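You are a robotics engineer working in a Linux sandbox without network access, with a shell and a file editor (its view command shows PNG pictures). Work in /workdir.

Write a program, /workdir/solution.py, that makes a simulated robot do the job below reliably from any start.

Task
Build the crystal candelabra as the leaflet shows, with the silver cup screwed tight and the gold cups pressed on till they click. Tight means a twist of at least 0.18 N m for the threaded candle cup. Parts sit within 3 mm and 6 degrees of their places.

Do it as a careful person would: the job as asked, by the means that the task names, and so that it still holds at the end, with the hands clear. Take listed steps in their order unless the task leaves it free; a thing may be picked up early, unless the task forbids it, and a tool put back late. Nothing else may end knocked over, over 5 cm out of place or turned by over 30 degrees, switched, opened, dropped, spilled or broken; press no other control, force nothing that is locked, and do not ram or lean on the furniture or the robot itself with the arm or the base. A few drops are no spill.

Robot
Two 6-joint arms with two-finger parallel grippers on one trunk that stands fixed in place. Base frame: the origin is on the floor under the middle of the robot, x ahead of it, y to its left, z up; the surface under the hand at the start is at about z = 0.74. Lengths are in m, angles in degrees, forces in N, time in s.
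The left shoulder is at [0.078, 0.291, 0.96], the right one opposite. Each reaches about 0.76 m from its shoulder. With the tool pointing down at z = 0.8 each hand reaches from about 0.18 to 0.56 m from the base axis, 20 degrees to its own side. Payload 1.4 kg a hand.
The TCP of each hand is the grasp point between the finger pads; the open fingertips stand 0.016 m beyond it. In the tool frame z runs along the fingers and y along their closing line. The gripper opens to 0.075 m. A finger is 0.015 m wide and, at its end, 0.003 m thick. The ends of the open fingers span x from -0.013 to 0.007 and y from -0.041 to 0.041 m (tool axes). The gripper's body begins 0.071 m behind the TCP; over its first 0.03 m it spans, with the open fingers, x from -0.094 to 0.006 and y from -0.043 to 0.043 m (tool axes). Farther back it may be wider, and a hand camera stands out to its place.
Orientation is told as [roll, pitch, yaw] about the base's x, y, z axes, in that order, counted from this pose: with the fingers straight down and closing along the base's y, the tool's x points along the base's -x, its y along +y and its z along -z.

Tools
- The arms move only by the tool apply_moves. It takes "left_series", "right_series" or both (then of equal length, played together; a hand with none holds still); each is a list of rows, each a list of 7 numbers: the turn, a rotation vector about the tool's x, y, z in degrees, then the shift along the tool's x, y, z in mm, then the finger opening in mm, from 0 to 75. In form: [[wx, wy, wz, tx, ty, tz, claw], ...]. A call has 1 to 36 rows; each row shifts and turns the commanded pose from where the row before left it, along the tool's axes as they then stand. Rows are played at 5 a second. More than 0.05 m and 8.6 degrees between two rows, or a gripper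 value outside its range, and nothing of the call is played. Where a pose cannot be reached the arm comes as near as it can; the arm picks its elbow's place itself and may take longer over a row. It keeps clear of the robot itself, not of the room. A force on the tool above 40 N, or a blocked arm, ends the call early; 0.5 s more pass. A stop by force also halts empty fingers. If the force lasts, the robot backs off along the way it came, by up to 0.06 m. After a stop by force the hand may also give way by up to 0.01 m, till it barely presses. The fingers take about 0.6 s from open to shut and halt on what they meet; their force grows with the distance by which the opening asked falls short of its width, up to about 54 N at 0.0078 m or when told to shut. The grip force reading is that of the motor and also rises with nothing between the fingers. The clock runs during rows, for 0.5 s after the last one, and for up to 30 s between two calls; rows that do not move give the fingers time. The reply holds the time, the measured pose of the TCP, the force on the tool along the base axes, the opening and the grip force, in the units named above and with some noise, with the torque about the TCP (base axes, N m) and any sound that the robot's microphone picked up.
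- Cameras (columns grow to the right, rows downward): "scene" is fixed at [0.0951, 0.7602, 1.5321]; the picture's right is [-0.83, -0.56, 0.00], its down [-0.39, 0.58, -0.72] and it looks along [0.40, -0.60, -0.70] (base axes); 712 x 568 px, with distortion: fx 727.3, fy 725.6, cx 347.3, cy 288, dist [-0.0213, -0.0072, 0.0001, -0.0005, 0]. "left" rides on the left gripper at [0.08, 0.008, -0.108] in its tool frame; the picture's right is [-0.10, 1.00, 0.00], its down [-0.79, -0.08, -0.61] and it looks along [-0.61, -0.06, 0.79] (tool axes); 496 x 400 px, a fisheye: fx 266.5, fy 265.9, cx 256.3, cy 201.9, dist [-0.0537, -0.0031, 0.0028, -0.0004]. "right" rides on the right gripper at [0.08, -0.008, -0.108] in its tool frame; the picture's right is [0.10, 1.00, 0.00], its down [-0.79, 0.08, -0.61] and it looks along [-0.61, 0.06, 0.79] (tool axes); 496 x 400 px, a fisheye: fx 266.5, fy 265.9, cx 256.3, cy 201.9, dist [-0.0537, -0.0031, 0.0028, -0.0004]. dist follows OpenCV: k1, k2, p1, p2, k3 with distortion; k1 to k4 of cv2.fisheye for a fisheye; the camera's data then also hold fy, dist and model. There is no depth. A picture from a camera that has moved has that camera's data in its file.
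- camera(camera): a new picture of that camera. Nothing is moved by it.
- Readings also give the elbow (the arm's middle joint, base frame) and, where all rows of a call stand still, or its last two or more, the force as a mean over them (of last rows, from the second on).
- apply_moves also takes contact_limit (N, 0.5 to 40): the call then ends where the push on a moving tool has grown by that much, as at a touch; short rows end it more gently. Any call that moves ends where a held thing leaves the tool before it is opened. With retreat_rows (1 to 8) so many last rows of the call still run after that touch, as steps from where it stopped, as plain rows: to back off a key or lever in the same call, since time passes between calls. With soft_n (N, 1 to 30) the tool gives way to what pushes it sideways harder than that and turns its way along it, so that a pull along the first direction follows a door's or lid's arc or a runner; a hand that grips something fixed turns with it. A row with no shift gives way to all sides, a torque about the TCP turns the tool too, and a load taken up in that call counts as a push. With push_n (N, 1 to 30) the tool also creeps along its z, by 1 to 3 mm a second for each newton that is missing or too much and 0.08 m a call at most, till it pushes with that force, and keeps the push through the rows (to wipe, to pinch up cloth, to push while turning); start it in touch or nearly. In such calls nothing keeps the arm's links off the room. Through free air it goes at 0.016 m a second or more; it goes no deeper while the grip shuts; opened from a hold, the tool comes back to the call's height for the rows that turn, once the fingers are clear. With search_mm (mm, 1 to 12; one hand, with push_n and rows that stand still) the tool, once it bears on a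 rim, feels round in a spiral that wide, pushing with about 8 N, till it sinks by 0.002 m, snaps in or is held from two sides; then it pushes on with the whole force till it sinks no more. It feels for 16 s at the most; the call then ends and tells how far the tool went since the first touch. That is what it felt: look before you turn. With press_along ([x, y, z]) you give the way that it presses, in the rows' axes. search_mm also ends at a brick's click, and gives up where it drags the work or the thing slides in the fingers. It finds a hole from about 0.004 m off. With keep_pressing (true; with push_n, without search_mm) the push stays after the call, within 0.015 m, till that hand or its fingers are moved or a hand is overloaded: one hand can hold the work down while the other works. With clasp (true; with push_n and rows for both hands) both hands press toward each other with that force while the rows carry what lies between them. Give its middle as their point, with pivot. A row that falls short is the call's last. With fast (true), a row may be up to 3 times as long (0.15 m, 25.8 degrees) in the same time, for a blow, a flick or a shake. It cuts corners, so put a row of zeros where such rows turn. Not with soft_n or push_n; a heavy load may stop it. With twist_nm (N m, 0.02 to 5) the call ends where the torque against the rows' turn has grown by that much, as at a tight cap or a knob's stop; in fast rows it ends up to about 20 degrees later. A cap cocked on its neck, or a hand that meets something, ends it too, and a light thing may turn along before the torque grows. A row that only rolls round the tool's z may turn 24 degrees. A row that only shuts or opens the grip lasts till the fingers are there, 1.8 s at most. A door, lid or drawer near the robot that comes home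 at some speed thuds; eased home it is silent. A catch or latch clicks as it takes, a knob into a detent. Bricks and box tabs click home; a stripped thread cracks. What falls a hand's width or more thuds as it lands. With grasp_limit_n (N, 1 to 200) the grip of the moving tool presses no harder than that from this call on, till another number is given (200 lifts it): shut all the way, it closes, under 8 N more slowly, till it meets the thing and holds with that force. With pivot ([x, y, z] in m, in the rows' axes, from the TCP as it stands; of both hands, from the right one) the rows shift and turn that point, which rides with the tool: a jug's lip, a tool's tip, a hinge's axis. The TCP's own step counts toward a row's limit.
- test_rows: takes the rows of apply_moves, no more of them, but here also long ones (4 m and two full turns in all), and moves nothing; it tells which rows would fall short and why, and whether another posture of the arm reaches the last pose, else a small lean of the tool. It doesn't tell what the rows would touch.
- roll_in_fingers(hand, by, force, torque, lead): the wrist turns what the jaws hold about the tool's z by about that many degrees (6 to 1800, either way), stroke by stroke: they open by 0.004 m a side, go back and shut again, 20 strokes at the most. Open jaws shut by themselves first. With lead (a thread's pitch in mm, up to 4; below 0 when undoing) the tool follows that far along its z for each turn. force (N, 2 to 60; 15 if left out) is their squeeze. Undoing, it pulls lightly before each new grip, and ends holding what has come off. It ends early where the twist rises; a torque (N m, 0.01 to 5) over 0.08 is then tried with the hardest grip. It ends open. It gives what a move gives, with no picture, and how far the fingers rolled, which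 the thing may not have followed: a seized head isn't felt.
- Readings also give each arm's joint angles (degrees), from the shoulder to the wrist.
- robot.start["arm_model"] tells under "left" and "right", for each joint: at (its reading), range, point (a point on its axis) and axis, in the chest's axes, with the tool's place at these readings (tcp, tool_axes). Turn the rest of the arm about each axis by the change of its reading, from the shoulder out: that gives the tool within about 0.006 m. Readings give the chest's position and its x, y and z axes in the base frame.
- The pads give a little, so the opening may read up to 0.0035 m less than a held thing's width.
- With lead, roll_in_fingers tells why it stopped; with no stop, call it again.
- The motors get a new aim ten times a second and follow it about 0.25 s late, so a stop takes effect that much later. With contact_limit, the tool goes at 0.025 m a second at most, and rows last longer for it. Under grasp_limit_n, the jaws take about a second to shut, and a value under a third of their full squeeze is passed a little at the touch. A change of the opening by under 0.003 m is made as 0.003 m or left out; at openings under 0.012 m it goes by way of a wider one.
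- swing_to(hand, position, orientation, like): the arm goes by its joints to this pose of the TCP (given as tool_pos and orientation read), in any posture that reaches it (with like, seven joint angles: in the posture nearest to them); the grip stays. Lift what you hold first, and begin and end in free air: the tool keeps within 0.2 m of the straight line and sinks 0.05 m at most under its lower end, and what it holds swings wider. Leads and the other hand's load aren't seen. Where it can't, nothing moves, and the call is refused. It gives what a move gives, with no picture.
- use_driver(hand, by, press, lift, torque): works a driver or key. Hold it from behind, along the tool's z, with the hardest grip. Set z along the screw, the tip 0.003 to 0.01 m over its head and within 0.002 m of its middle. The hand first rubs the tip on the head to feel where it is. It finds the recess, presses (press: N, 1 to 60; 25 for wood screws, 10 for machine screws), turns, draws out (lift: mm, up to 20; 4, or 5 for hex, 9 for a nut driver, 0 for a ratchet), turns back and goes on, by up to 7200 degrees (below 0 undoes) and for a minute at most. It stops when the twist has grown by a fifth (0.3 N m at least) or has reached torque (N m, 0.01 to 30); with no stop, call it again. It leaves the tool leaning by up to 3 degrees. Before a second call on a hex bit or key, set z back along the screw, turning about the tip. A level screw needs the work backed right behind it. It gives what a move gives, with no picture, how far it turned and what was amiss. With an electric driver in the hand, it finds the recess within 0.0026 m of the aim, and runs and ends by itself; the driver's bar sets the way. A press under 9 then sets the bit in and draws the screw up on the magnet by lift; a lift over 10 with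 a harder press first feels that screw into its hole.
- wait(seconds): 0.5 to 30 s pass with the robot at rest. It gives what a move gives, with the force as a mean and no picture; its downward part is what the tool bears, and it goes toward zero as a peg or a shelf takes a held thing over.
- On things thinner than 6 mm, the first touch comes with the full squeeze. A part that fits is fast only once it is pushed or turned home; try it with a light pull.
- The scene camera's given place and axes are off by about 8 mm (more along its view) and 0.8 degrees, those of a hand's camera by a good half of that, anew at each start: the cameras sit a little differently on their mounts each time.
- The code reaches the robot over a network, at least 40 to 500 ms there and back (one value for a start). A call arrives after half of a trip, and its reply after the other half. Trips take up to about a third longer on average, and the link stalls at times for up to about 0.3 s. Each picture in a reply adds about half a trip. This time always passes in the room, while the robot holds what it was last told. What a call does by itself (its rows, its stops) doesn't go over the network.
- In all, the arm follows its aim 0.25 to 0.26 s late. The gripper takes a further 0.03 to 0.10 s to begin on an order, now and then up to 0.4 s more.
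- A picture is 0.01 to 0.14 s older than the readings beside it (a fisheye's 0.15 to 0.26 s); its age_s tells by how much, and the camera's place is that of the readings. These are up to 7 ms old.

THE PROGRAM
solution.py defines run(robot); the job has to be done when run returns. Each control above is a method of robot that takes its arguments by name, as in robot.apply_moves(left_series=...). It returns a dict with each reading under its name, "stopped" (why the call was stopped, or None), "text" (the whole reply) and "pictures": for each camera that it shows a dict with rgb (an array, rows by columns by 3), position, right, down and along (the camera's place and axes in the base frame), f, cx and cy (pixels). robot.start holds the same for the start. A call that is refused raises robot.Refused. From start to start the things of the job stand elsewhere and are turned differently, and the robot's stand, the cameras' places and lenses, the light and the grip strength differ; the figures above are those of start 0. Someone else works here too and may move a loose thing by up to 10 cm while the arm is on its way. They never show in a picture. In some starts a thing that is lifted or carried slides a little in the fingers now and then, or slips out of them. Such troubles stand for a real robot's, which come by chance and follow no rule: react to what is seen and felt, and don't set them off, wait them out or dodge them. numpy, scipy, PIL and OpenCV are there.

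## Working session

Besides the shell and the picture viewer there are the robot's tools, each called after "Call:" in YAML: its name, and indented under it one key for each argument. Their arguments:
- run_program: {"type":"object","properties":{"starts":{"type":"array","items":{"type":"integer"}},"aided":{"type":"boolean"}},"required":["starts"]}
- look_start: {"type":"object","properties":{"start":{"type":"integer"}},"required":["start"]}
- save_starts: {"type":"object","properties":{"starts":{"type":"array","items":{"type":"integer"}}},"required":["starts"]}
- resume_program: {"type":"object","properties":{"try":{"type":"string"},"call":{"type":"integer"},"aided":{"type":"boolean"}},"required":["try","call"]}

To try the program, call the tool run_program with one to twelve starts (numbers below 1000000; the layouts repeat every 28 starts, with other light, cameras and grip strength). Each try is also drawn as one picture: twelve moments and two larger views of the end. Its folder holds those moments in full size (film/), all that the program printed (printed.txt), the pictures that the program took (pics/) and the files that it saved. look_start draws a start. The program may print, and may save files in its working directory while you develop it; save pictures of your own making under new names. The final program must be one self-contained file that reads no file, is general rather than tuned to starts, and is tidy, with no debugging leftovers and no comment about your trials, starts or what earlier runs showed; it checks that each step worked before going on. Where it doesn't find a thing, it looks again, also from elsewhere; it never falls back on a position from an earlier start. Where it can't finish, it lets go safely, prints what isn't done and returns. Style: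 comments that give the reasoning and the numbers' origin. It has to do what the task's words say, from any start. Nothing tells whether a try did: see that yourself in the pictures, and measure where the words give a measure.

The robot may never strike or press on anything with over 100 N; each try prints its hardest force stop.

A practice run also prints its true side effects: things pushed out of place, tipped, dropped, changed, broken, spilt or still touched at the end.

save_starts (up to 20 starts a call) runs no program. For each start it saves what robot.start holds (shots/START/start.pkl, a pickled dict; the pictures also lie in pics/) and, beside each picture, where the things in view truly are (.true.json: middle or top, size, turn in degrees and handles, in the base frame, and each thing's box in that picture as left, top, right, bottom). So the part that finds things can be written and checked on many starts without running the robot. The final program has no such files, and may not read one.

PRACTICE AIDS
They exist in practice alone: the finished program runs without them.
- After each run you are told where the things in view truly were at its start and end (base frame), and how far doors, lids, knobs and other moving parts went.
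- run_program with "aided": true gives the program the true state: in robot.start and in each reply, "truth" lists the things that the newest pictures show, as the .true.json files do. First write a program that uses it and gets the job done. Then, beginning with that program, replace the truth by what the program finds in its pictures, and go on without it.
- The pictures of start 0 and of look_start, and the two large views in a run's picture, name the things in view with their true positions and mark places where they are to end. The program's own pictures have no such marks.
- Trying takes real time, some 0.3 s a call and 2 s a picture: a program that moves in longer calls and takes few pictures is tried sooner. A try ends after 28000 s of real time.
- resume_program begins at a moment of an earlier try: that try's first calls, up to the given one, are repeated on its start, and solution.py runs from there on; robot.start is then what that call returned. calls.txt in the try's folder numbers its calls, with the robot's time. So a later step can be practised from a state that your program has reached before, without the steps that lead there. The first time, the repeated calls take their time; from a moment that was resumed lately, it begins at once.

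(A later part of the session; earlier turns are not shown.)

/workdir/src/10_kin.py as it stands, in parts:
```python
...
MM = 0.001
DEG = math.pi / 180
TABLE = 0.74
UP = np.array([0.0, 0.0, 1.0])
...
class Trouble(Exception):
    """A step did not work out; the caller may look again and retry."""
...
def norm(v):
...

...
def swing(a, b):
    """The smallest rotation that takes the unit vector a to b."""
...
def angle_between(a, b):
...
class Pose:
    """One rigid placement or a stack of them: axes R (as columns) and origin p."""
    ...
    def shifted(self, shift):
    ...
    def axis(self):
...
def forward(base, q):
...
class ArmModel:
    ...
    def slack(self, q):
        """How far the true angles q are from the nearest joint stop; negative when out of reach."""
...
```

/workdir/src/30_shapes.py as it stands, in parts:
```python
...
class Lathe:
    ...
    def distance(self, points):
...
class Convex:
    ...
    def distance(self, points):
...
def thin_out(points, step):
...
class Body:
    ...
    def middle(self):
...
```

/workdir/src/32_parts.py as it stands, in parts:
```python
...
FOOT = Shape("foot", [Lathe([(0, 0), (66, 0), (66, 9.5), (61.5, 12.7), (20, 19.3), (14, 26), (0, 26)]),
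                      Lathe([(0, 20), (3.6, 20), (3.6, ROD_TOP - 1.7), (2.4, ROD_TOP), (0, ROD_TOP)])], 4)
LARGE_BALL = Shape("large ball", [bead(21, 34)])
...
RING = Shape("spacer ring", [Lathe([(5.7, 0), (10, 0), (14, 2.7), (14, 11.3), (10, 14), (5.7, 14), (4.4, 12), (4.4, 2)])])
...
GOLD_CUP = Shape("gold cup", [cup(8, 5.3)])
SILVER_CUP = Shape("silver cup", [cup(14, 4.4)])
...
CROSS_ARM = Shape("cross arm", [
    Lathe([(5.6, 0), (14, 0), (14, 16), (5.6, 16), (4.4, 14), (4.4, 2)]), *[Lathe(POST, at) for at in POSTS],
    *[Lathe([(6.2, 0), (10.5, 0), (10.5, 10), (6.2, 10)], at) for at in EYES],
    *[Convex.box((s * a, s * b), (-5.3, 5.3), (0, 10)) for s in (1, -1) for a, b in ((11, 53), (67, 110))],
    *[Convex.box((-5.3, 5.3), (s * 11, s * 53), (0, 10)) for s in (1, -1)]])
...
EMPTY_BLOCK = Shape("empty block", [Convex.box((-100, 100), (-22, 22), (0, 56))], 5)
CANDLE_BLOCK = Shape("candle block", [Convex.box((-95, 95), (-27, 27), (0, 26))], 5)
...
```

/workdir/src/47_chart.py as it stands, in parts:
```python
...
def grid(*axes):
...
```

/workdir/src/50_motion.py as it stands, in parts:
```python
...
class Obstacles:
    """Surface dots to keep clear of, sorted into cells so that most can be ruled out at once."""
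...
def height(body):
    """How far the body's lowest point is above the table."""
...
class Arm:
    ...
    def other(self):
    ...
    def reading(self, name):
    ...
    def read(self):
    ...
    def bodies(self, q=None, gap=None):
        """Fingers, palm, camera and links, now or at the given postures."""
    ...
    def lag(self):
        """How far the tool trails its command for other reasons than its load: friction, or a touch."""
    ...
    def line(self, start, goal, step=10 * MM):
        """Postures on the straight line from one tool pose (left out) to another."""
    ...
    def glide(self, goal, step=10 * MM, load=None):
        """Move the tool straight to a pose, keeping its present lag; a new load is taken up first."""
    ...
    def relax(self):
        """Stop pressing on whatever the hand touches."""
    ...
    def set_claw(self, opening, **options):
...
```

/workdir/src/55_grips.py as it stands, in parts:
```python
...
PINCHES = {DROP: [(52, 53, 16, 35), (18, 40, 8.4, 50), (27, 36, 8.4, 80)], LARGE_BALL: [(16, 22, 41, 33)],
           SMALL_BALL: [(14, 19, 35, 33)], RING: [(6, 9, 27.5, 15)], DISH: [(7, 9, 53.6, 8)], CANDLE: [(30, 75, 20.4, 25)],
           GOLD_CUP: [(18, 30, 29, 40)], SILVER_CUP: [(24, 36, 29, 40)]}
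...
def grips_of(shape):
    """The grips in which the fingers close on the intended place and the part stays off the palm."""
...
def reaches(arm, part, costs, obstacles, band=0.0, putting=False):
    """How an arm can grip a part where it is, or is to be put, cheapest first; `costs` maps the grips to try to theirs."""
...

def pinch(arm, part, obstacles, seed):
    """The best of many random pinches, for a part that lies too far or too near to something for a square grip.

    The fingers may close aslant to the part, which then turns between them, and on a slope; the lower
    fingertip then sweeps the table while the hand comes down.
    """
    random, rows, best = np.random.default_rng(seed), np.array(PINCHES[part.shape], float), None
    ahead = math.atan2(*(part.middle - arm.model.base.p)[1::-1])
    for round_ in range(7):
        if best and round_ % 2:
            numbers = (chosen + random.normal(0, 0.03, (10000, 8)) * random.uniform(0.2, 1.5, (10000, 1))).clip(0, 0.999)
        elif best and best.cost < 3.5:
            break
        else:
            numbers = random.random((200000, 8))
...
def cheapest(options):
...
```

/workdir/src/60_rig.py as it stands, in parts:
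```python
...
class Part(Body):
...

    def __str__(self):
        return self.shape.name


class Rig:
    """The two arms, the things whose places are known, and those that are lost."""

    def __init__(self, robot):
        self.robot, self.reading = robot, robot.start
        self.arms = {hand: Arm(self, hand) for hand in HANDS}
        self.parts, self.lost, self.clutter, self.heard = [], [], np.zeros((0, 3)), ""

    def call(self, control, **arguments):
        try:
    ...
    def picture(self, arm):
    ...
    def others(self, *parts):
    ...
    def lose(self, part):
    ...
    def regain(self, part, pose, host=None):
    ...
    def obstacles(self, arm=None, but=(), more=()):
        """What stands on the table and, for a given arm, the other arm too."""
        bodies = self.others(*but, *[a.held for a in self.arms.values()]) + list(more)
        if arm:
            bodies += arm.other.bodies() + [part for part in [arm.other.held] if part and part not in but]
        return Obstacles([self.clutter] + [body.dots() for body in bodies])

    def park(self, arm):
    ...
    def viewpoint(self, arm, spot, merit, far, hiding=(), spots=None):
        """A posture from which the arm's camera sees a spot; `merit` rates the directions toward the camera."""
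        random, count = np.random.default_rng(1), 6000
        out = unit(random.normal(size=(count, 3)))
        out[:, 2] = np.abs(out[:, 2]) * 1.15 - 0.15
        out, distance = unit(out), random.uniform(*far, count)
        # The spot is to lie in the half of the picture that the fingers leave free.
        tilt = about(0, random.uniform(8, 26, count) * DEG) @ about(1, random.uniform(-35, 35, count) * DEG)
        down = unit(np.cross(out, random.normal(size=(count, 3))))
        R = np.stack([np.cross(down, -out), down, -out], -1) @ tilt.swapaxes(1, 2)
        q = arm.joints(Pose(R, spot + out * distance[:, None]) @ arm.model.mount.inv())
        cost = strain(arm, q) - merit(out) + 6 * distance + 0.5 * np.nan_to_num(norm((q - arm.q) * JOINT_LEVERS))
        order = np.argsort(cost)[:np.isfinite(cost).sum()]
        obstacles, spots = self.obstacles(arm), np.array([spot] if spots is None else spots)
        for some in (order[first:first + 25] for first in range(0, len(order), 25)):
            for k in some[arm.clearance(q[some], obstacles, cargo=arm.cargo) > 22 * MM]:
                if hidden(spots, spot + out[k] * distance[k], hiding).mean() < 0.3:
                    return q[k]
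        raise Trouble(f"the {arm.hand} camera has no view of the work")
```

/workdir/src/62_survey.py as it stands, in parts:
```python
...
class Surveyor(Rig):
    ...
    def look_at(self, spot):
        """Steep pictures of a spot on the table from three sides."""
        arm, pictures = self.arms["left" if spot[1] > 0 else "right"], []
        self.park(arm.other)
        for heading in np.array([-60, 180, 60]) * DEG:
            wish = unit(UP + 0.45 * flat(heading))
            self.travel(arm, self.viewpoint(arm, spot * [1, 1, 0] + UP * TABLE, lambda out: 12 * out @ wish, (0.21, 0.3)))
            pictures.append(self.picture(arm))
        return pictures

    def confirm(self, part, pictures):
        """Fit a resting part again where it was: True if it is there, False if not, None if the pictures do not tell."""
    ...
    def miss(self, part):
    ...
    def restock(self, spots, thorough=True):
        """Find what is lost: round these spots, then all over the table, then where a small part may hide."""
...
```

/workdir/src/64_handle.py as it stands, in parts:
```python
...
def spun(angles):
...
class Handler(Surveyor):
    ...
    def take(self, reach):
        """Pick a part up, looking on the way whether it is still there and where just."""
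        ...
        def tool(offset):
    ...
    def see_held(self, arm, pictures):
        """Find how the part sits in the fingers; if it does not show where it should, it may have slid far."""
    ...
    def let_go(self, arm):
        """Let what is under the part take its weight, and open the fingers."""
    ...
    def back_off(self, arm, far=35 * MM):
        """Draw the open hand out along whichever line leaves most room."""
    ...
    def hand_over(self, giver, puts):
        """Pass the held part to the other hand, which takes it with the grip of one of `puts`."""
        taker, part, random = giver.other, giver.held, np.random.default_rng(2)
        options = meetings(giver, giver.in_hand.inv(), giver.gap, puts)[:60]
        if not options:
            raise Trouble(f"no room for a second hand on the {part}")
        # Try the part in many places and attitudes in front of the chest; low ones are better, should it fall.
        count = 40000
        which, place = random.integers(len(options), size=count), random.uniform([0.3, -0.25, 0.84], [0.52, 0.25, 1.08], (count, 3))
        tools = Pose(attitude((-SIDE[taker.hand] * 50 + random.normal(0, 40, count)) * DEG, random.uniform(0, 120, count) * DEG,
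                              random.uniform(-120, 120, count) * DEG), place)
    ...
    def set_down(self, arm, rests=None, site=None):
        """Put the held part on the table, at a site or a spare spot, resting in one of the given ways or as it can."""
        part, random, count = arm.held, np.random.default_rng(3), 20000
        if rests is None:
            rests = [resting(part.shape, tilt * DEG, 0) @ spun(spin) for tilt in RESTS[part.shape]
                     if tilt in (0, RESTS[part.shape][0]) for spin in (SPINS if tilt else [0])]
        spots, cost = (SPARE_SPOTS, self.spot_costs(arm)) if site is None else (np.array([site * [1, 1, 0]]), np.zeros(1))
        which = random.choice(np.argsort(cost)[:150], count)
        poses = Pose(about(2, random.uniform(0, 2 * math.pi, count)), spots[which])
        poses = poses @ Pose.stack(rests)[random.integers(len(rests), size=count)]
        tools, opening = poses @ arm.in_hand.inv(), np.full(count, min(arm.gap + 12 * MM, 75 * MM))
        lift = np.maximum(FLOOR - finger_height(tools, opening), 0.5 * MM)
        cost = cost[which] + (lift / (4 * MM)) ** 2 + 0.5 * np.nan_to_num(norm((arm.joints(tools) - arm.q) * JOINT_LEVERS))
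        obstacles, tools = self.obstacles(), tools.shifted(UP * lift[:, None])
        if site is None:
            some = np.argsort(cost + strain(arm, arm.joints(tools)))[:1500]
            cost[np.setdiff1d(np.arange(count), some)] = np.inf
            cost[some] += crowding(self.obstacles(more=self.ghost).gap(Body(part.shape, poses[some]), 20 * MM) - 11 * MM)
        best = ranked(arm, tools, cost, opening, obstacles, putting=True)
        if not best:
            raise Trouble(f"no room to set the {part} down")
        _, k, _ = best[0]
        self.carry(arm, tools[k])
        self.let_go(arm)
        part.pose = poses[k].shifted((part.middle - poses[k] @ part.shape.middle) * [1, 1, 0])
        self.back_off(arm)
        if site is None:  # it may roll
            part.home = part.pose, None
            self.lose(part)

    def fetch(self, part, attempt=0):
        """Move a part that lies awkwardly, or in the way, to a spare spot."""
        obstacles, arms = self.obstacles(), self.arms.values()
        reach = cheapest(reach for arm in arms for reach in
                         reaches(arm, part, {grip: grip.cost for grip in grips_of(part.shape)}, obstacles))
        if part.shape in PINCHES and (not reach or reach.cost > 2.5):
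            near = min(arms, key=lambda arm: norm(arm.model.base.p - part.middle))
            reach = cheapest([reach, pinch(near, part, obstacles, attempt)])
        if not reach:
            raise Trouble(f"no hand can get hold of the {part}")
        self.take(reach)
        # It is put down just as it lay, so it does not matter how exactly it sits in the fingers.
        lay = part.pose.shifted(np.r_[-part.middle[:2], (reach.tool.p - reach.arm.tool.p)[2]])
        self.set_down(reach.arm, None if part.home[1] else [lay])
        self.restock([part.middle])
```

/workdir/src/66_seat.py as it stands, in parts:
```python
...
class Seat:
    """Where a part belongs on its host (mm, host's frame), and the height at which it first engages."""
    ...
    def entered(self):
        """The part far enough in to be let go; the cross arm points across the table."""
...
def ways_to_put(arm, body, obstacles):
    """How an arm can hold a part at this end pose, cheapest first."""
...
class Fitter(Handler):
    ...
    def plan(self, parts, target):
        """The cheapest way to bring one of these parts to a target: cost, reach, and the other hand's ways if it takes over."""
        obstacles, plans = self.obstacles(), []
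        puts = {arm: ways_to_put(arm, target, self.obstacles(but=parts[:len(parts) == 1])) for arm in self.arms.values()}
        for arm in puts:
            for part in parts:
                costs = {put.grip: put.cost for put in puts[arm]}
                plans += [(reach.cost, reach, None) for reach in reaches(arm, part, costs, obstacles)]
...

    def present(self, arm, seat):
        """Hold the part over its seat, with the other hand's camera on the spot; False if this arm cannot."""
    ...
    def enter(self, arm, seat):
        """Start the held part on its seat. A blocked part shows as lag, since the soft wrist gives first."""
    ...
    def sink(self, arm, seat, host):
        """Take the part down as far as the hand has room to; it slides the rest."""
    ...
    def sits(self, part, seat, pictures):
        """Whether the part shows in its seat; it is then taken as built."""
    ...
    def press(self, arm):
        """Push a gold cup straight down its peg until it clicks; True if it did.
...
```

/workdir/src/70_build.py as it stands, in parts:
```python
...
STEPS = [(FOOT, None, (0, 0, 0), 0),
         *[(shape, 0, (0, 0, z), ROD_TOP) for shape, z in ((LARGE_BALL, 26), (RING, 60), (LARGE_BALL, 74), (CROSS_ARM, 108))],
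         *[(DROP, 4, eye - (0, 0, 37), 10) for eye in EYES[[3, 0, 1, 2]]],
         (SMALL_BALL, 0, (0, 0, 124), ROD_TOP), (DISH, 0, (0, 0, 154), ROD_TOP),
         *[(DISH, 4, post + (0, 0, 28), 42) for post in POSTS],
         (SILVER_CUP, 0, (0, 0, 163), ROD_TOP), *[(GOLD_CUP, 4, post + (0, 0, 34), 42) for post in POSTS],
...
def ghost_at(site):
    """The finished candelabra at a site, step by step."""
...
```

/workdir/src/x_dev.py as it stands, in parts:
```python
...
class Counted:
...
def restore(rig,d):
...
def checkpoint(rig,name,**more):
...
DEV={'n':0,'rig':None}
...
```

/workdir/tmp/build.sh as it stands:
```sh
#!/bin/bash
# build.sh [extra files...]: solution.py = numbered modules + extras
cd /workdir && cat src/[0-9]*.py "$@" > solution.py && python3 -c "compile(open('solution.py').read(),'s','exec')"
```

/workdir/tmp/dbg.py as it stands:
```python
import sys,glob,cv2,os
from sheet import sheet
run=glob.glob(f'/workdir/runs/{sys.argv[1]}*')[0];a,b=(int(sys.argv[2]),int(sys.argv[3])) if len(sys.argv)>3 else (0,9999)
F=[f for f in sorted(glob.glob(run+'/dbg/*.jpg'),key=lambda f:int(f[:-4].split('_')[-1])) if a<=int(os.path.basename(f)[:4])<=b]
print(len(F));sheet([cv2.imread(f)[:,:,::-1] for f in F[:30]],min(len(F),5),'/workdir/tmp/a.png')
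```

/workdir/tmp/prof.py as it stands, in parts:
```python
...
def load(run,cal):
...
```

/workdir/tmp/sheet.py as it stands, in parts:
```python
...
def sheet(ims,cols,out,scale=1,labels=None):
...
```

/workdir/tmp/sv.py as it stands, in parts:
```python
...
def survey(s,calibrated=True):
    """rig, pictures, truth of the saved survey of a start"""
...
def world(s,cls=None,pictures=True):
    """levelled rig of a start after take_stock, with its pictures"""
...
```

```bash
cd /workdir; python3 - <<'E'
p='/workdir/src/66_seat.py';s=open(p).read()
s=s.replace("self.obstacles(but=parts[:len(parts) == 1])","self.obstacles(but=parts)")
open(p,'w').write(s)
p='/workdir/src/60_rig.py';s=open(p).read()
s=s.replace('''    def __str__(self):
        return self.shape.name
''','''    def __str__(self):
        return self.shape.name

    def veil(self):
        """Dots as high as a tall thing stands, over all the places that it may have been moved to (by up to 0.1 m)."""
        top = max((place @ part.shape.hull)[:, 2].max() for part, place in self.riders + [(self, Pose(np.eye(3), 0 * UP))])
        dots = grid(*[np.arange(-0.3, 0.3, 0.015)] * 2, [0]).reshape(-1, 3)
        return dots[norm(dots) < 0.13 + 0.1 * bool(self.riders)] + np.r_[self.pose.p[:2], TABLE + top]
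''')
s=s.replace('''        return Obstacles([self.clutter] + [body.dots() for body in bodies])
''','''        return Obstacles([self.clutter] + self.veils() + [body.dots() for body in bodies])

    def veils(self):
        return [part.veil() for part in self.lost if part.pose and part.shape in (FOOT, CANDLE_BLOCK)]
''')
s=s.replace("np.random.default_rng(1), 6000","np.random.default_rng(1), 10000")
open(p,'w').write(s)
p='/workdir/src/62_survey.py';s=open(p).read()
s=s.replace("(0.21, 0.3)))","(0.21, 0.45)))")
open(p,'w').write(s)
E
cat >> src/70_build.py <<'E'


class Builder(Fitter):
    """Works through the leaflet."""

    def __init__(self, robot):
        super().__init__(robot)
        self.build = []  # the parts that are in their places, step by step

    def loose(self, shape):
        """The parts of a shape that are still to be used; lost ones are looked for once they are needed."""
        for _ in range(2):
            if parts := [part for part in self.parts if part.shape is shape and not part.built]:
                return parts
            self.restock([part.middle for part in self.lost if part.pose and part.shape is shape])
        raise Trouble(f"no {shape.name} is to be found")

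    def choose_site(self):
        """The site where least is in the way. The silver cup can be screwed on only within 0.4 m of an arm's first axis."""
        sites = grid(np.arange(0.32, 0.45, 0.01), np.arange(-0.14, 0.15, 0.01), [TABLE]).reshape(-1, 3)
        sites = sites[np.hypot(sites[:, 0] - 0.06, np.abs(sites[:, 1]) - 0.3) < 0.395]
        ghost = ghost_at(np.zeros(3))
        base, whole = (cKDTree(np.concatenate([body.dots()[:, :2] for body in bodies])) for bodies in (ghost[:1], ghost))
        # For each kind of thing: what it has to be clear of, from and to which distance (mm) that matters, and how much.
        needs = {FOOT: (base, 0, 1, 0), LARGE_BALL: (base, 10, 30, 1), RING: (base, 10, 30, 1), CROSS_ARM: (base, 10, 30, 3),
                 EMPTY_BLOCK: (whole, 10, 50, 20), CANDLE_BLOCK: (whole, 10, 110, 20), None: (whole, 10, 50, 20)}
        cost = 4 * np.abs(sites[:, 1])
        for shape, dots in [(part.shape, part.dots()) for part in self.parts if not part.host] + [(None, self.clutter)]:
            tree, near, far, weight = needs.get(shape, (whole, 15, 70, 1))
            offsets = (thin_out(dots * [1, 1, 0], 8 * MM) - sites[:, None])[..., :2]
            gap = tree.query(offsets, distance_upper_bound=far * MM)[0].min(1, initial=1) / MM
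            cost += weight * np.clip((far - gap) / (far - near), 0, 1) ** 2
        return sites[np.argmin(cost)]

    def in_the_way(self, part):
        """Whether a part lies where the foot is to stand, or could not be reached once the work has grown."""
        if part.shape not in PINCHES and part.shape is not CROSS_ARM or norm(part.middle - self.ghost[0].middle) > 0.3:
            return False
        if not part.host and self.ghost[0].distance(part.dots()).min() < 10 * MM:
            return True
        last = max(k for k, body in enumerate(self.ghost) if body.shape is part.shape)
        now, then = (self.easiest(part, self.obstacles(but=self.loose(FOOT), more=more)) for more in ([], self.ghost[:last]))
        return bool(now) and (not then or then.cost > now.cost + 1.5)

    def place_foot(self):
        """Clear a site and stand the foot on it."""
        foot, = self.loose(FOOT)
        self.ghost = self.ghost or ghost_at(self.choose_site())
        site = self.ghost[0].pose.p
        for _ in range(len(STEPS)):
            if parts := [part for part in self.parts if self.in_the_way(part)]:
                self.fetch_one(parts)
            else:
                break
        if norm(foot.pose.p - site) > 8 * MM:
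            if not (plan := self.plan([foot], self.ghost[0])):
                raise Trouble("no hand can move the foot")
            arm = plan[1].arm
            self.take(plan[1])
            self.see_held(arm, [self.picture(arm)])
            self.set_down(arm, site=site)
            foot.pose = Pose(np.eye(3), np.r_[foot.pose.p[:2], TABLE])
            if not self.confirm(foot, [self.picture(arm)]) or norm(foot.pose.p - site) > 8 * MM:
                self.miss(foot)
                raise Trouble("the foot does not stand at its site")
        foot.built, self.ghost = True, ghost_at(foot.pose.p)
        return foot

    def fetch_one(self, parts):
        """Move one of these parts to a spare spot or, if none can be got hold of, one of their neighbours."""
        near = [other for part in parts for other in self.others(*parts) if other.shape in PINCHES and not other.built
                and norm(other.middle - part.middle) < 0.1]
        for part in sorted(parts, key=lambda part: part.misses) + near:
            if self.fetch(part):
                return
        raise Trouble(f"no hand can get hold of the {parts[0]}")

    def install(self, seat):
        """Bring a part to its seat, and return it."""
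        for _ in range(4):
            if plan := self.plan(parts := self.loose(seat.shape), seat.entered()):
                break
            self.fetch_one(parts)
        else:
            raise Trouble(f"no hand can bring the {seat.shape.name} to its place")
        _, reach, puts = plan
        arm, part = reach.arm, reach.part
        self.take(reach)
        self.see_held(arm, [self.picture(arm)])
        if puts or not self.present(arm, seat):
            self.hand_over(arm, puts or ways_to_put(arm.other, seat.entered(), self.obstacles()))
            if not self.present(arm := arm.other, seat):
                raise Trouble(f"the {part} sits awry in the fingers")
        self.heard = ""
        try:
            self.sink(arm, seat, self.enter(arm, seat))
            if part.shape is GOLD_CUP:
                self.press(arm)
            self.let_go(arm)
        except Slip:  # it may well have slid into its place
            self.regain(part, part.pose)
            arm.set_claw(arm.width + 12 * MM)
        part.pose = Pose(swing(part.pose.axis, UP) @ part.pose.R, seat.host.pose @ seat.place)
        self.back_off(arm)
        if not self.sits(part, seat, [self.picture(arm), self.picture(arm.other)]):
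            self.lose(part)
            raise Trouble(f"the {part} does not show in its place")
        if part.shape is CROSS_ARM and part.pose.R[1, 0] < 0:
            part.pose = part.pose @ spun(math.pi)  # both ends are alike; the steps count from the left one
        return part

    def recover(self):
        """Free both hands, wherever a step was broken off, and look for what has got lost."""
        for arm in sorted(self.arms.values(), key=lambda arm: bool(arm.held)):
            arm.relax()
            if arm.held:
                self.set_down(arm)
            elif not arm.claw:
                arm.set_claw(min(max(arm.gap, arm.width or 0) + 12 * MM, 75 * MM))
                self.back_off(arm)
            for veil in self.veils():
                under = veil[0, 2] + 25 * MM - TABLE - min(height(body) for body in arm.bodies())
                if under > 0 and norm(veil - arm.tool.p).min() < 0.15:
                    q = arm.line(arm.tool, arm.tool.shifted(UP * under))
                    arm.glide(forward(arm.model.base, q[max(0, np.argmin(np.r_[arm.model.slack(q) > 0, False]) - 1)]))
        self.restock([part.middle for part in self.lost if part.pose], thorough=bool(self.veils()))

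    def insist(self, action, *arguments, tries=7):
        """Do something; when it goes wrong, tidy up and begin it again."""
        for attempt in range(tries):
            try:
                if attempt:
                    self.recover()
                return action(*arguments)
            except Trouble as trouble:
                print(f"Trouble: {trouble}.")
        raise Trouble(f"{tries} tries have failed")

    def do_step(self):
        shape, host, place, top = STEPS[len(self.build)]
        if shape is FOOT:
            part = self.insist(self.place_foot)
        else:
            part = self.insist(self.install, Seat(shape, self.build[host], place, top))
        if shape is SILVER_CUP:
            self.insist(self.screw, part)
        self.build.append(part)

    def withdraw(self):
        for arm in self.arms.values():
            self.park(arm)


def run(robot):
    builder = Builder(robot)
    builder.survey()
    while len(builder.build) < len(STEPS):
        builder.do_step()
    builder.withdraw()
E
python3 - <<'E'
p='/workdir/src/64_handle.py';s=open(p).read()
a=s.index("    def fetch(");b=s.index("        self.take(reach)\n        # It is put")
s=s[:a]+'''    def easiest(self, part, obstacles):
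        """The cheapest square grip of either hand on a part, if there is one."""
        costs = {grip: grip.cost for grip in grips_of(part.shape)}
        return cheapest(reach for arm in self.arms.values() for reach in reaches(arm, part, costs, obstacles))

    def fetch(self, part):
        """Move a part that lies awkwardly, or in the way, to a spare spot; False if no hand can get hold of it."""
        obstacles = self.obstacles()
        reach = self.easiest(part, obstacles)
        if part.shape in PINCHES and (not reach or reach.cost > 2.5):
            near = min(self.arms.values(), key=lambda arm: norm(arm.model.base.p - part.middle))
            reach = cheapest([reach, pinch(near, part, obstacles, self.random)])
        if not reach:
            return False
'''+s[b:]
s=s.replace("        self.restock([part.middle])\n","        self.restock([part.middle])\n        return True\n")
s=s.replace("taker, part, random = giver.other, giver.held, np.random.default_rng(2)","taker, part, random = giver.other, giver.held, self.random")
s=s.replace("arm.held, np.random.default_rng(3), 20000","arm.held, self.random, 20000")
open(p,'w').write(s)
p='/workdir/src/60_rig.py';s=open(p).read()
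s=s.replace('''np.zeros((0, 3)), ""
''','''np.zeros((0, 3)), ""
        self.random = np.random.default_rng(0)  # one stream for all searches, so that a second try differs from the first
''')
s=s.replace("np.random.default_rng(1), 10000","self.random, 10000")
open(p,'w').write(s)
p='/workdir/src/55_grips.py';s=open(p).read()
s=s.replace("def pinch(arm, part, obstacles, seed):","def pinch(arm, part, obstacles, random):").replace("    random, rows, best = np.random.default_rng(seed), np.array(PINCHES[part.shape], float), None","    rows, best = np.array(PINCHES[part.shape], float), None")
open(p,'w').write(s)
E
cat > tmp/pl.py <<'E'
from sv import *
from top import top
ims=[]
for s in map(int,sys.argv[1:]):
    rig=world(s,Builder,pictures=False);t=time.time();site=rig.choose_site();rig.ghost=ghost_at(site)
    way=[p for p in rig.parts if rig.in_the_way(p)];foot=rig.loose(FOOT)
    t1=time.time()-t;rig.parts=rig.others(*way);plan=rig.plan(foot,rig.ghost[0])
    print(s,site[:2],f'{t1:.0f}s',[str(p) for p in way],plan and (round(plan[0],1),plan[1].arm.hand,plan[1].grip.pitch),foot[0].pose.p[:2],flush=True)
    rig.parts+=way;ims.append(top(rig,rig.ghost[:1]+rig.ghost[4:5],k=380,label=s))
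sheet(ims,3,f'a{sys.argv[1]}.png')
E
cd tmp; export OMP_NUM_THREADS=1 OPENBLAS_NUM_THREADS=1; time (python3 -u pl.py $(seq 0 13) > s1.txt 2>&1 & python3 -u pl.py $(seq 14 27) > s2.txt 2>&1; wait); cat s1.txt s2.txt
```

```text
0 [0.32 0.01] 6s ['drip dish'] (np.float64(0.1), 'left', 36) [0.59 0.09]
1 [0.38 0.08] 2s ['large ball'] (np.float64(0.0), 'right', 36) [0.51 0.03]
2 [ 0.32 -0.01] 1s ['drip dish'] (np.float64(0.0), 'right', 36) [0.5  0.03]
3 [0.42 0.15] 2s [] (np.float64(0.1), 'left', 36) [0.52 0.18]
4 [0.32 0.11] 3s ['drip dish', 'drip dish', 'gold cup'] (np.float64(0.0), 'right', 36) [ 0.35 -0.28]
5 [ 0.36 -0.07] 2s ['gold cup', 'gold cup', 'silver cup'] (np.float64(0.0), 'right', 36) [ 0.52 -0.05]
6 [0.32 0.09] 3s [] (np.float64(0.1), 'right', 36) [0.4  0.09]
7 [0.42 0.14] 1s ['silver cup'] (np.float64(0.0), 'right', 36) [0.45 0.02]
8 [0.4  0.11] 1s ['small ball', 'drop'] (np.float64(0.0), 'right', 36) [0.46 0.  ]
9 [ 0.38 -0.07] 2s [] (np.float64(0.0), 'right', 36) [ 0.39 -0.11]
10 [ 0.32 -0.04] 2s ['drop', 'spacer ring'] (np.float64(0.0), 'right', 36) [0.53 0.03]
11 [0.32 0.12] 2s ['large ball', 'drip dish'] (np.float64(0.0), 'right', 36) [ 0.33 -0.01]
12 [ 0.32 -0.02] 2s ['drip dish', 'gold cup'] (np.float64(0.0), 'right', 36) [ 0.42 -0.01]
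13 [0.32 0.05] 2s ['drop', 'gold cup'] (np.float64(0.0), 'right', 36) [ 0.53 -0.03]
14 [0.38 0.07] 7s ['drop'] (np.float64(0.0), 'right', 36) [0.53 0.06]
15 [ 0.32 -0.12] 1s ['drip dish', 'drip dish'] (np.float64(0.0), 'right', 36) [ 0.59 -0.07]
16 [0.42 0.14] 2s ['drop'] (np.float64(0.0), 'right', 36) [0.51 0.01]
17 [0.32 0.06] 1s ['silver cup'] (np.float64(0.0), 'right', 36) [ 0.53 -0.  ]
18 [0.42 0.14] 2s ['small ball'] (np.float64(0.0), 'right', 36) [0.46 0.08]
19 [0.35 0.15] 1s ['large ball', 'drop'] (np.float64(0.0), 'right', 36) [ 0.41 -0.06]
20 [0.36 0.06] 2s ['gold cup'] (np.float64(0.0), 'right', 36) [ 0.45 -0.05]
21 [ 0.4 -0.1] 2s ['gold cup'] (np.float64(0.0), 'right', 36) [ 0.44 -0.04]
22 [0.32 0.03] 1s ['drip dish', 'drop', 'gold cup', 'silver cup'] (np.float64(0.0), 'right', 36) [0.5 0. ]
23 [ 0.32 -0.01] 2s ['drop'] (np.float64(0.0), 'right', 36) [ 0.48 -0.02]
24 [0.32 0.15] 1s ['cross arm'] (np.float64(0.0), 'right', 36) [ 0.58 -0.08]
25 [0.39 0.09] 1s ['large ball'] (np.float64(0.0), 'right', 36) [ 0.53 -0.13]
26 [ 0.32 -0.01] 1s ['drip dish', 'gold cup'] (np.float64(0.0), 'right', 36) [ 0.43 -0.03]
27 [0.32 0.06] 2s ['drip dish', 'drop'] (np.float64(0.0), 'right', 36) [0.55 0.03]
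real	0m34.970s
user	1m4.374s
sys	0m0.700s
```

```bash
cd /workdir; df -h . | tail -1; du -sh runs; ls runs/029_start0/pics | head -8; ls runs/029_start0/raw | head -5; head -5 runs/029_start0/calls.txt; grep -n camera runs/029_start0/calls.txt | tail -3; ls runs/029_start0/pics | tail -3;  ls runs/029_start0/pics | wc -l; ls runs/029_start0/raw | wc -l
```

```text
/dev/vda        252G  3.4G   78G   5% /
1.9G	runs
502_right.json
502_right.png
505_right.json
505_right.png
511_right.json
511_right.png
514_right.json
514_right.png
0437.pkl
0442.pkl
0445.pkl
0446.pkl
0454.pkl
1 1.1 s apply_moves
2 3.7 s apply_moves
3 5.1 s apply_moves
4 7.6 s apply_moves
5 7.8 s camera
535:535 987.6 s camera
541:541 995.8 s camera
542:542 996.2 s camera
613_right.png
614_left.json
614_left.png
74
36
```

```bash
cd /workdir; cat >> src/x_dev.py <<'E'

def wrap_method(cls,name,before=None,after=None):
    f=getattr(cls,name)
    def g(self,*a,**k):
        if before: before(self,*a,**k)
        r=f(self,*a,**k)
        if after: after(self,r,*a,**k)
        return r
    setattr(cls,name,g)
def say(rig,*a): print(f'[{rig.robot.n}]',*a)
def rs(r): return f"{r.part} at {r.part.middle[:2]} {r.arm.hand} cost {r.cost:.1f} pitch {r.grip.pitch} z{r.grip.place[2]/MM:.0f} spot {r.grip.spot[::2]/MM} lean {np.arccos(-r.tool.axis[2])/DEG:.0f} lift {r.lift/MM:.1f}"
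wrap_method(Handler,'take',lambda s,r:say(s,'TAKE',rs(r)))
wrap_method(Handler,'close_on',None,lambda s,r,a,p,g:say(s,'closed',r,round(a.gap/MM,1),'lag',a.lag[3:]/MM))
wrap_method(Handler,'hand_over',lambda s,*a:say(s,'HANDOVER'))
wrap_method(Handler,'set_down',lambda s,a,*x,**k:say(s,'SETDOWN',a.held),lambda s,r,a,*x,**k:say(s,'set down',a.tool.p))
wrap_method(Surveyor,'look_near',lambda s,spot:say(s,'LOOKNEAR',spot,[str(p) for p in s.lost]),lambda s,r,spot:say(s,'still lost',[str(p) for p in s.lost]))
wrap_method(Surveyor,'look_round',lambda s:say(s,'LOOKROUND',[str(p) for p in s.lost]))
wrap_method(Rig,'regain',None,lambda s,r,p,pose,host=None:s.robot.n>79 and say(s,'regain',p,p.middle,p.pose.axis,round(p.score,2)))
wrap_method(Fitter,'lower',None,lambda s,r,a,d,step:say(s,f'lower {d/MM:.1f} short {r/MM:.1f} lag',a.lag[3:]/MM,'z',round((a.held.pose.p[2]-TABLE)/MM,1)))
wrap_method(Fitter,'line_up',lambda s,a,seat,aside:say(s,'line_up',a.hand,aside/MM),lambda s,r,a,seat,aside:say(s,'lined',(a.held.pose.p-r.pose@seat.mouth)/MM,'tilt',round(angle_between(a.held.pose.axis,UP)/DEG,1)))
wrap_method(Fitter,'sits',None,lambda s,r,p,seat,pics:say(s,'SITS' if r else 'NOTSEATED',p,(p.pose.p-seat.host.pose@seat.place)/MM,round(angle_between(p.pose.axis,UP)/DEG,1)))
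wrap_method(Builder,'recover',lambda s:say(s,'RECOVER'))
wrap_method(Builder,'do_step',lambda s:print('#####',len(s.build),STEPS[len(s.build)][0].name),lambda s,r:checkpoint(s,f'{len(s.build):02d}'))
wrap_method(Surveyor,'survey',None,lambda s,r:(checkpoint(s,'00'),print('found',' '.join(f'{p.shape.name[:4]}{p.score:.2f}' for p in s.parts),'lost',[str(p) for p in s.lost])))
def _stock(s,pics): DEV['quiet']=1
wrap_method(Surveyor,'take_stock',_stock,lambda s,r,p:DEV.update(quiet=0))
wrap_method(Surveyor,'seek',_stock,lambda s,r,p:DEV.update(quiet=0))
_Builder=Builder
CK=None
def run(robot):
    b=Builder(Counted(robot))
    try:
        if CK: restore(b,pickle.load(open(CK,'rb')))
        else: b.survey()
        while len(b.build)<len(STEPS): b.do_step()
        b.withdraw();print('ALL DONE')
    except Exception: traceback.print_exc(file=__import__('sys').stdout)
    print('END step',len(b.build),'calls',b.robot.n,'t',b.reading['t'],'cpu',round(time.process_time()))
E
tmp/build.sh src/x_dev.py && echo ok
```

```text
ok
```

Call:
run_program:
  starts: [0]

```text
start 0: the program ran to its end; ended at 467 s after 250 calls; force stops 0; side effects: none; picture: runs/035_start0/film.png
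truly, at the start (base frame, m): candelabra foot middle [0.593, 0.098, 0.825], turned 177.0 degrees; large crystal ball middle [0.558, 0.48, 0.757], turned 179.0 degrees; spacer ring middle [0.503, -0.009, 0.747], turned 154.0 degrees; large crystal ball middle [0.494, -0.072, 0.757], turned -54.0 degrees; cross arm middle [0.375, 0.275, 0.761], turned -90.0 degrees; small crystal ball middle [0.494, 0.473, 0.755], turned 12.0 degrees; drip dish middle [0.405, -0.082, 0.746], turned 130.0 degrees; drip dish middle [0.264, -0.048, 0.746], turned -59.0 degrees; drip dish middle [0.314, -0.134, 0.746], turned -173.0 degrees; taper candle middle [0.579, -0.202, 0.798], turned -92.0 degrees; taper candle middle [0.577, -0.263, 0.798], turned -92.0 degrees; taper candle middle [0.574, -0.325, 0.798], turned -92.0 degrees; crystal drop middle [0.505, 0.294, 0.746], turned -125.0 degrees; crystal drop middle [0.456, 0.045, 0.746], turned 74.0 degrees; crystal drop middle [0.727, 0.462, 0.746], turned -122.0 degrees; crystal drop middle [0.627, 0.453, 0.746], turned 91.0 degrees
truly, at the end (base frame, m): candelabra foot middle [0.315, 0.065, 0.825], turned 135.0 degrees; large crystal ball middle [0.316, 0.065, 0.783], turned 119.0 degrees; spacer ring middle [0.503, -0.009, 0.747], turned 154.0 degrees; large crystal ball middle [0.494, -0.072, 0.757], turned -54.0 degrees; cross arm middle [0.375, 0.275, 0.761], turned -90.0 degrees; small crystal ball middle [0.494, 0.473, 0.755], turned 12.0 degrees; drip dish middle [0.405, -0.082, 0.746], turned 130.0 degrees; drip dish middle [0.264, -0.048, 0.746], turned -59.0 degrees; drip dish middle [0.314, -0.134, 0.746], turned -173.0 degrees; taper candle middle [0.579, -0.202, 0.798], turned -92.0 degrees; taper candle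 middle [0.577, -0.263, 0.798], turned -92.0 degrees; taper candle middle [0.574, -0.325, 0.798], turned -92.0 degrees; crystal drop middle [0.505, 0.294, 0.746], turned -125.0 degrees; crystal drop middle [0.457, 0.045, 0.746], turned 72.0 degrees; crystal drop middle [0.727, 0.462, 0.746], turned -122.0 degrees; crystal drop middle [0.627, 0.453, 0.746], turned 91.0 degrees
7 -0.03]
   fit@[221, 222] spacer ring s=0.18 n=382 d=[ 0.13 -0.15 -0.13] r=[-1.01  0.54  0.04]
   fit@[221, 222] spacer ring s=0.18 n=350 d=[ 0.11 -0.37 -0.38] r=[-0.25  0.29  0.08]; foot s=0.53 n=177 d=[-0.25 -0.07 -0.08] r=[0. 0. 0.]
   fit@[224, 225] spacer ring s=0.21 n=373 d=[-0.67 -0.91 -0.89] r=[ 0.23 -0.25 -0.01]; foot s=0.55 n=183 d=[-0.16  0.28  0.08] r=[0. 0. 0.]
[228] lined [ 0.26 -0.97  1.99] tilt 0.0
[229] lower 5.0 short 0.8 lag [3.28 4.99 6.15] z 167.5
[230] lower 5.8 short 2.3 lag [1.36 3.3  3.58] z 164.0
[231] lower 40.0 short 2.1 lag [-7.78 -1.46  0.85] z 126.1
[232] lower 7.1 short 1.4 lag [-7.91 -0.92 -0.47] z 120.4
   fit@[235, 236] foot s=0.58 n=1463 d=[ 0.1  -0.17 -0.46] r=[0. 0. 0.]
   fit@[235, 236] spacer ring s=0.12 n=282 d=[-0.72 -1.53 -6.07] r=[ 0.17 -0.1   0.  ]
[236] NOTSEATED spacer ring [-0.71 -1.51 -6.07] 0.2
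Trouble: the spacer ring does not show in its place.
[236] RECOVER
[236] LOOKNEAR [0.32 0.06 0.8 ] ['spacer ring']
   fit@[239, 241, 243] foot s=0.49 n=2786 d=[-0.99  0.94  0.  ] r=[0. 0. 0.]
   fit@[239, 241, 243] drip dish s=0.48 n=513 d=[-3.93 -0.99  0.  ] r=[0. 0. 0.]
[243] regain spacer ring [ 0.58 -0.04  0.75] [0. 0. 1.] 0.24
   fit@[239, 241, 243] spacer ring s=0.01 n=312 d=[-0.2  -0.28  0.  ] r=[0. 0. 0.]
[243] still lost ['spacer ring']
[243] LOOKNEAR [ 0.58 -0.04  0.75] ['spacer ring']
   fit@[246, 248, 250] large ball s=0.59 n=422 d=[-0.21 -0.31  0.  ] r=[0. 0. 0.]
   fit@[246, 248, 250] gold cup s=0.13 n=857 d=[-1.31 -1.92  0.  ] r=[0. 0. 0.]
[250] regain spacer ring [ 0.72 -0.16  0.75] [-0.79  0.62  0.  ] 0.28
[250] still lost []
Trouble: no hand can get hold of the spacer ring.
[250] RECOVER
Trouble: no hand can get hold of the spacer ring.
[250] RECOVER
Trouble: no hand can get hold of the spacer ring.
[250] RECOVER
Trouble: no hand can get hold of the spacer ring.
[250] RECOVER
Trouble: no hand can get hold of the spacer ring.
[250] RECOVER
Trouble: no hand can get hold of the spacer ring.
Traceback (most recent call last):
  File "solution.py", line 2539, in run
    while len(b.build)<len(STEPS): b.do_step()
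                                   ~~~~~~~~~^^
  File "solution.py", line 2510, in g
    r=f(self,*a,**k)
  File "solution.py", line 2411, in do_step
    part = self.insist(self.install, Seat(shape, self.build[host], place, top))
  File "solution.py", line 2404, in insist
    raise Trouble(f"{tries} tries have failed")
<run_path>.Trouble: 7 tries have failed
END step 2 calls 250 t 466.0 cpu 110
```

```bash
cd /workdir; cut -c1-200 runs/035_start0/printed.txt | head -90; cd tmp; rm -f a.png; python3 dbg.py 035 195 240
```

```text
[0] LOOKROUND []
[79] LOOKNEAR [ 0.44 -0.29  0.74] ['drip dish', 'gold cup']
   fit@[81, 83, 85] gold cup s=0.46 n=307 d=[1.04 0.09 0.  ] r=[0.   0.   0.57]
   fit@[81, 83, 85] silver cup s=0.37 n=762 d=[0.9  0.09 0.  ] r=[0.   0.   0.62]
[85] still lost ['drip dish', 'gold cup']
[85] LOOKNEAR [ 0.36 -0.69  0.75] ['drip dish', 'gold cup']
[92] still lost ['drip dish', 'gold cup']
[92] LOOKNEAR [ 0.38 -0.68  0.75] ['drip dish', 'gold cup']
[99] still lost ['drip dish', 'gold cup']
[99] LOOKNEAR [0.68 0.09 0.74] ['drip dish', 'gold cup']
   fit@[102, 104, 106] foot s=0.63 n=1747 d=[-1.51 -2.5   0.  ] r=[0. 0. 0.]
[106] still lost ['drip dish', 'gold cup']
[106] LOOKNEAR [0.52 0.09 0.74] ['drip dish', 'gold cup']
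   fit@[108, 110, 112] foot s=0.56 n=2166 d=[1.86 0.93 0.  ] r=[0. 0. 0.]
   fit@[108, 110, 112] drop s=0.33 n=484 d=[ 1.41 -1.05  0.  ] r=[0.   0.   0.25]
[112] regain drip dish [ 0.27 -0.05  0.75] [0. 0. 1.] 0.35
[112] regain gold cup [ 0.51 -0.01  0.76] [ 0.  0. -1.] 0.14
[112] still lost []
== checkpoint 00 at call 112 t=250.7
found foot0.56 cros0.52 empt0.59 cand0.81 cand0.52 cand0.58 cand0.61 smal0.47 larg0.42 larg0.37 drip0.55 drip0.57 drop0.37 drop0.31 drop0.30 drop0.28 spac0.24 gold0.39 silv0.30 drip0.35 gold0.14 lost 
##### 0 foot
[112] TAKE foot at [0.6  0.09] left cost 0.1 pitch 36 z138 spot [-2.  1.] lean 36 lift 0.0
   fit@[114] foot s=0.67 n=388 d=[-1.02  2.86  0.  ] r=[0. 0. 0.]
   fit@[116] foot s=0.70 n=633 d=[0.94 0.05 0.  ] r=[0. 0. 0.]
[120] closed True 7.5 lag [0.22 0.07 0.18]
   fit@[122] foot s=0.69 n=595 d=[-1.82  0.5   0.79] r=[-0.4  -0.47 -0.01]
[122] SETDOWN foot
[129] set down [0.3  0.08 0.89]
   fit@[130] foot s=0.62 n=813 d=[ 0.81 -2.17  0.  ] r=[0. 0. 0.]
== checkpoint 01 at call 130 t=290.5
##### 1 large ball
[130] TAKE large ball at [0.57 0.47] left cost 0.2 pitch 30 z17 spot [0. 6.] lean 30 lift 0.0
   fit@[132] large ball s=0.49 n=245 d=[-0.66  0.35  0.  ] r=[0. 0. 0.]
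   fit@[134] large ball s=0.29 n=279 d=[-0.76  0.82  0.  ] r=[0. 0. 0.]
[137] closed True 41.1 lag [ 0.15 -1.11 -0.81]
   fit@[139] large ball s=0.44 n=224 d=[-0.21 -0.04 -0.09] r=[-0.28  0.98 -0.  ]
[141] line_up left [0. 0. 0.]
   fit@[142, 143] foot s=0.55 n=1339 d=[-0.07  0.18 -0.33] r=[0. 0. 0.]
   fit@[142, 143] large ball s=0.45 n=395 d=[-0.39  0.13  0.15] r=[ 0.03 -0.42 -0.01]
   fit@[142, 143] large ball s=0.45 n=395 d=[0.01 0.06 0.09] r=[ 0.03 -0.15  0.  ]; foot s=0.51 n=234 d=[-0.28 -0.36 -0.14] r=[0. 0. 0.]
   fit@[145, 146] large ball s=0.49 n=386 d=[-0.09  0.57  0.28] r=[0.34 0.07 0.02]; foot s=0.59 n=216 d=[-0.24 -0.35 -0.22] r=[0. 0. 0.]
[148] lined [0.1  0.17 3.14] tilt 0.3
[149] lower 6.1 short -0.2 lag [-0.48 -0.16  0.16] z 166.3
[150] lower 4.8 short 1.1 lag [-0.24 -0.39 -0.95] z 162.6
[151] lower 40.0 short -1.2 lag [-0.93  0.12  0.25] z 121.4
[152] lower 36.4 short 0.7 lag [-1.41 -0.61 -0.42] z 85.8
   fit@[155, 156] foot s=0.55 n=1579 d=[ 0.93  0.15 -0.28] r=[0. 0. 0.]
   fit@[155, 156] large ball s=0.44 n=429 d=[-0.23  0.51  0.17] r=[0.06 0.13 0.  ]
[156] SITS large ball [-0.27  0.53  0.17] 0.1
== checkpoint 02 at call 156 t=334.5
##### 2 spacer ring
[156] TAKE spacer ring at [ 0.58 -0.04] right cost 0.7 pitch 30 z8 spot [ 3.  11.5] lean 30 lift 0.0
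   fit@[158] spacer ring s=0.16 n=181 d=[-1.17  3.06  0.  ] r=[0. 0. 0.]
   fit@[160] spacer ring s=0.13 n=212 d=[-0.12  2.26  0.  ] r=[0. 0. 0.]
[166] closed True 28.2 lag [-0.69  0.17  0.61]
   fit@[168] spacer ring s=0.23 n=200 d=[-0.2  -0.22  0.22] r=[ 0.47 -0.92  0.  ]
   fit@[168] spacer ring s=0.22 n=200 d=[ 0.01 -0.3   0.04] r=[ 0.24 -0.65  0.  ]
[171] line_up right [0. 0. 0.]
   fit@[172, 173] foot s=0.56 n=1557 d=[-0.03 -0.48 -0.49] r=[0. 0. 0.]
   fit@[172, 173] spacer ring s=0.17 n=349 d=[-0.05 -0.    0.22] r=[-0.34  0.08 -0.  ]
   fit@[172, 173] spacer ring s=0.18 n=359 d=[-0.06 -0.06  0.49] r=[-0.33  0.17 -0.  ]
   fit@[172, 173] spacer ring s=0.18 n=350 d=[-0.01  0.    0.13] r=[-0.38  0.16 -0.  ]; foot s=0.54 n=223 d=[-0.12  0.08 -0.08] r=[0. 0. 0.]
   fit@[175, 176] spacer ring s=0.20 n=347 d=[-1.09 -1.56 -0.17] r=[ 0.16 -0.05 -0.02]; foot s=0.56 n=189 d=[ 0.2   0.21 -0.05] r=[0. 0. 0.]
[177] lined [-0.08  0.53  5.28] tilt 0.2
[178] lower 8.3 short 0.1 lag [-0.11 -0.17  0.35] z 166.6
[179] lower 5.1 short 3.5 lag [-0.21 -0.96 -3.24] z 165.0
[180] line_up right [0. 0. 0.]
   fit@[181, 182] foot s=0.57 n=1570 d=[-0.03 -0.39 -0.49] r=[0. 0. 0.]
   fit@[181, 182] spacer ring s=0.18 n=349 d=[ 0.04  0.5  -0.37] r=[ 0.34 -0.21 -0.04]
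   fit@[181, 182] spacer ring s=0.22 n=341 d=[0.01 0.02 0.28] r=[-1.04  0.3  -0.01]
   fit@[181, 182] spacer ring s=0.17 n=347 d=[0.07 0.06 0.1 ] r=[-0.6   0.29  0.01]; foot s=0.52 n=226 d=[-0.21  0.21 -0.44] r=[0. 0. 0.]
   fit@[184, 185] spacer ring s=0.18 n=335 d=[0.06 0.13 0.45] r=[ 0.26 -0.11 -0.  ]; foot s=0.59 n=191 d=[-0.49  0.47  0.01] r=[0. 0. 0.]
[187] lined [0.04 0.58 3.69] tilt 0.0
[188] lower 6.7 short 0.6 lag [0.64 2.01 2.96] z 166.8
[189] lower 5.6 short 3.9 lag [-0.97  0.02 -1.1 ] z 165.0
[190] line_up right [1.2 0.  0. ]
   fit@[191, 192] foot s=0.58 n=1573 d=[ 0.09 -0.36 -0.61] r=[0. 0. 0.]
   fit@[191, 192] spacer ring s=0.18 n=332 d=[ 0.1  -0.01  0.06] r=[-0.68  0.34  0.01]
   fit@[191, 192] spacer ring s=0.16 n=378 d=[-0.27 -0.27  0.12] r=[-0.53  0.2  -0.01]
   fit@[191, 192] spacer ring s=0.19 n=330 d=[-0.26  0.15  0.03] r=[-0.99  0.45 -0.03]; foot s=0.56 n=227 d=[-0.1   0.01 -0.18] r=[0. 0. 0.]
   fit@[194, 195] spacer ring s=0.18 n=329 d=[-0.33 -0.4   0.06] r=[ 0.47 -0.21 -0.  ]; foot s=0.51 n=187 d=[ 0.27 -0.06 -0.11] r=[0. 0. 0.]
[196] lined [ 1.51 -0.32  4.94] tilt 0.3
[197] lower 7.9 short 1.9 lag [0.18 1.18 3.64] z 168.2
[198] lower 6.9 short 4.9 lag [-1.15 -2.01 -1.57] z 166.2
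[199] line_up right [-1.2  0.   0. ]
   fit@[200, 201] foot s=0.57 n=1572 d=[ 0.08 -0.5  -0.5 ] r=[0. 0. 0.]
   fit@[200, 201] spacer ring s=0.17 n=368 d=[-0.02  0.06  0.3 ] r=[-0.06  0.15 -0.01]
   fit@[200, 201] spacer ring s=0.18 n=370 d=[0.05 0.37 0.14] r=[-0.28  0.3  -0.03]
   fit@[200, 201] spacer ring s=0.18 n=362 d=[-0.02  0.    0.17] r=[-0.12  0.17 -0.  ]; foot s=0.56 n=196 d=[-0.15  0.18 -0.05] r=[0. 0. 0.]
   fit@[203, 204] spacer ring s=0.18 n=360 d=[-1.09 -1.55  1.61] r=[ 0.87 -0.27  0.  ]; foot s=0.56 n=198 d=[ 0.24  0.12 -0.1 ] r=[0. 0. 0.]
38
```

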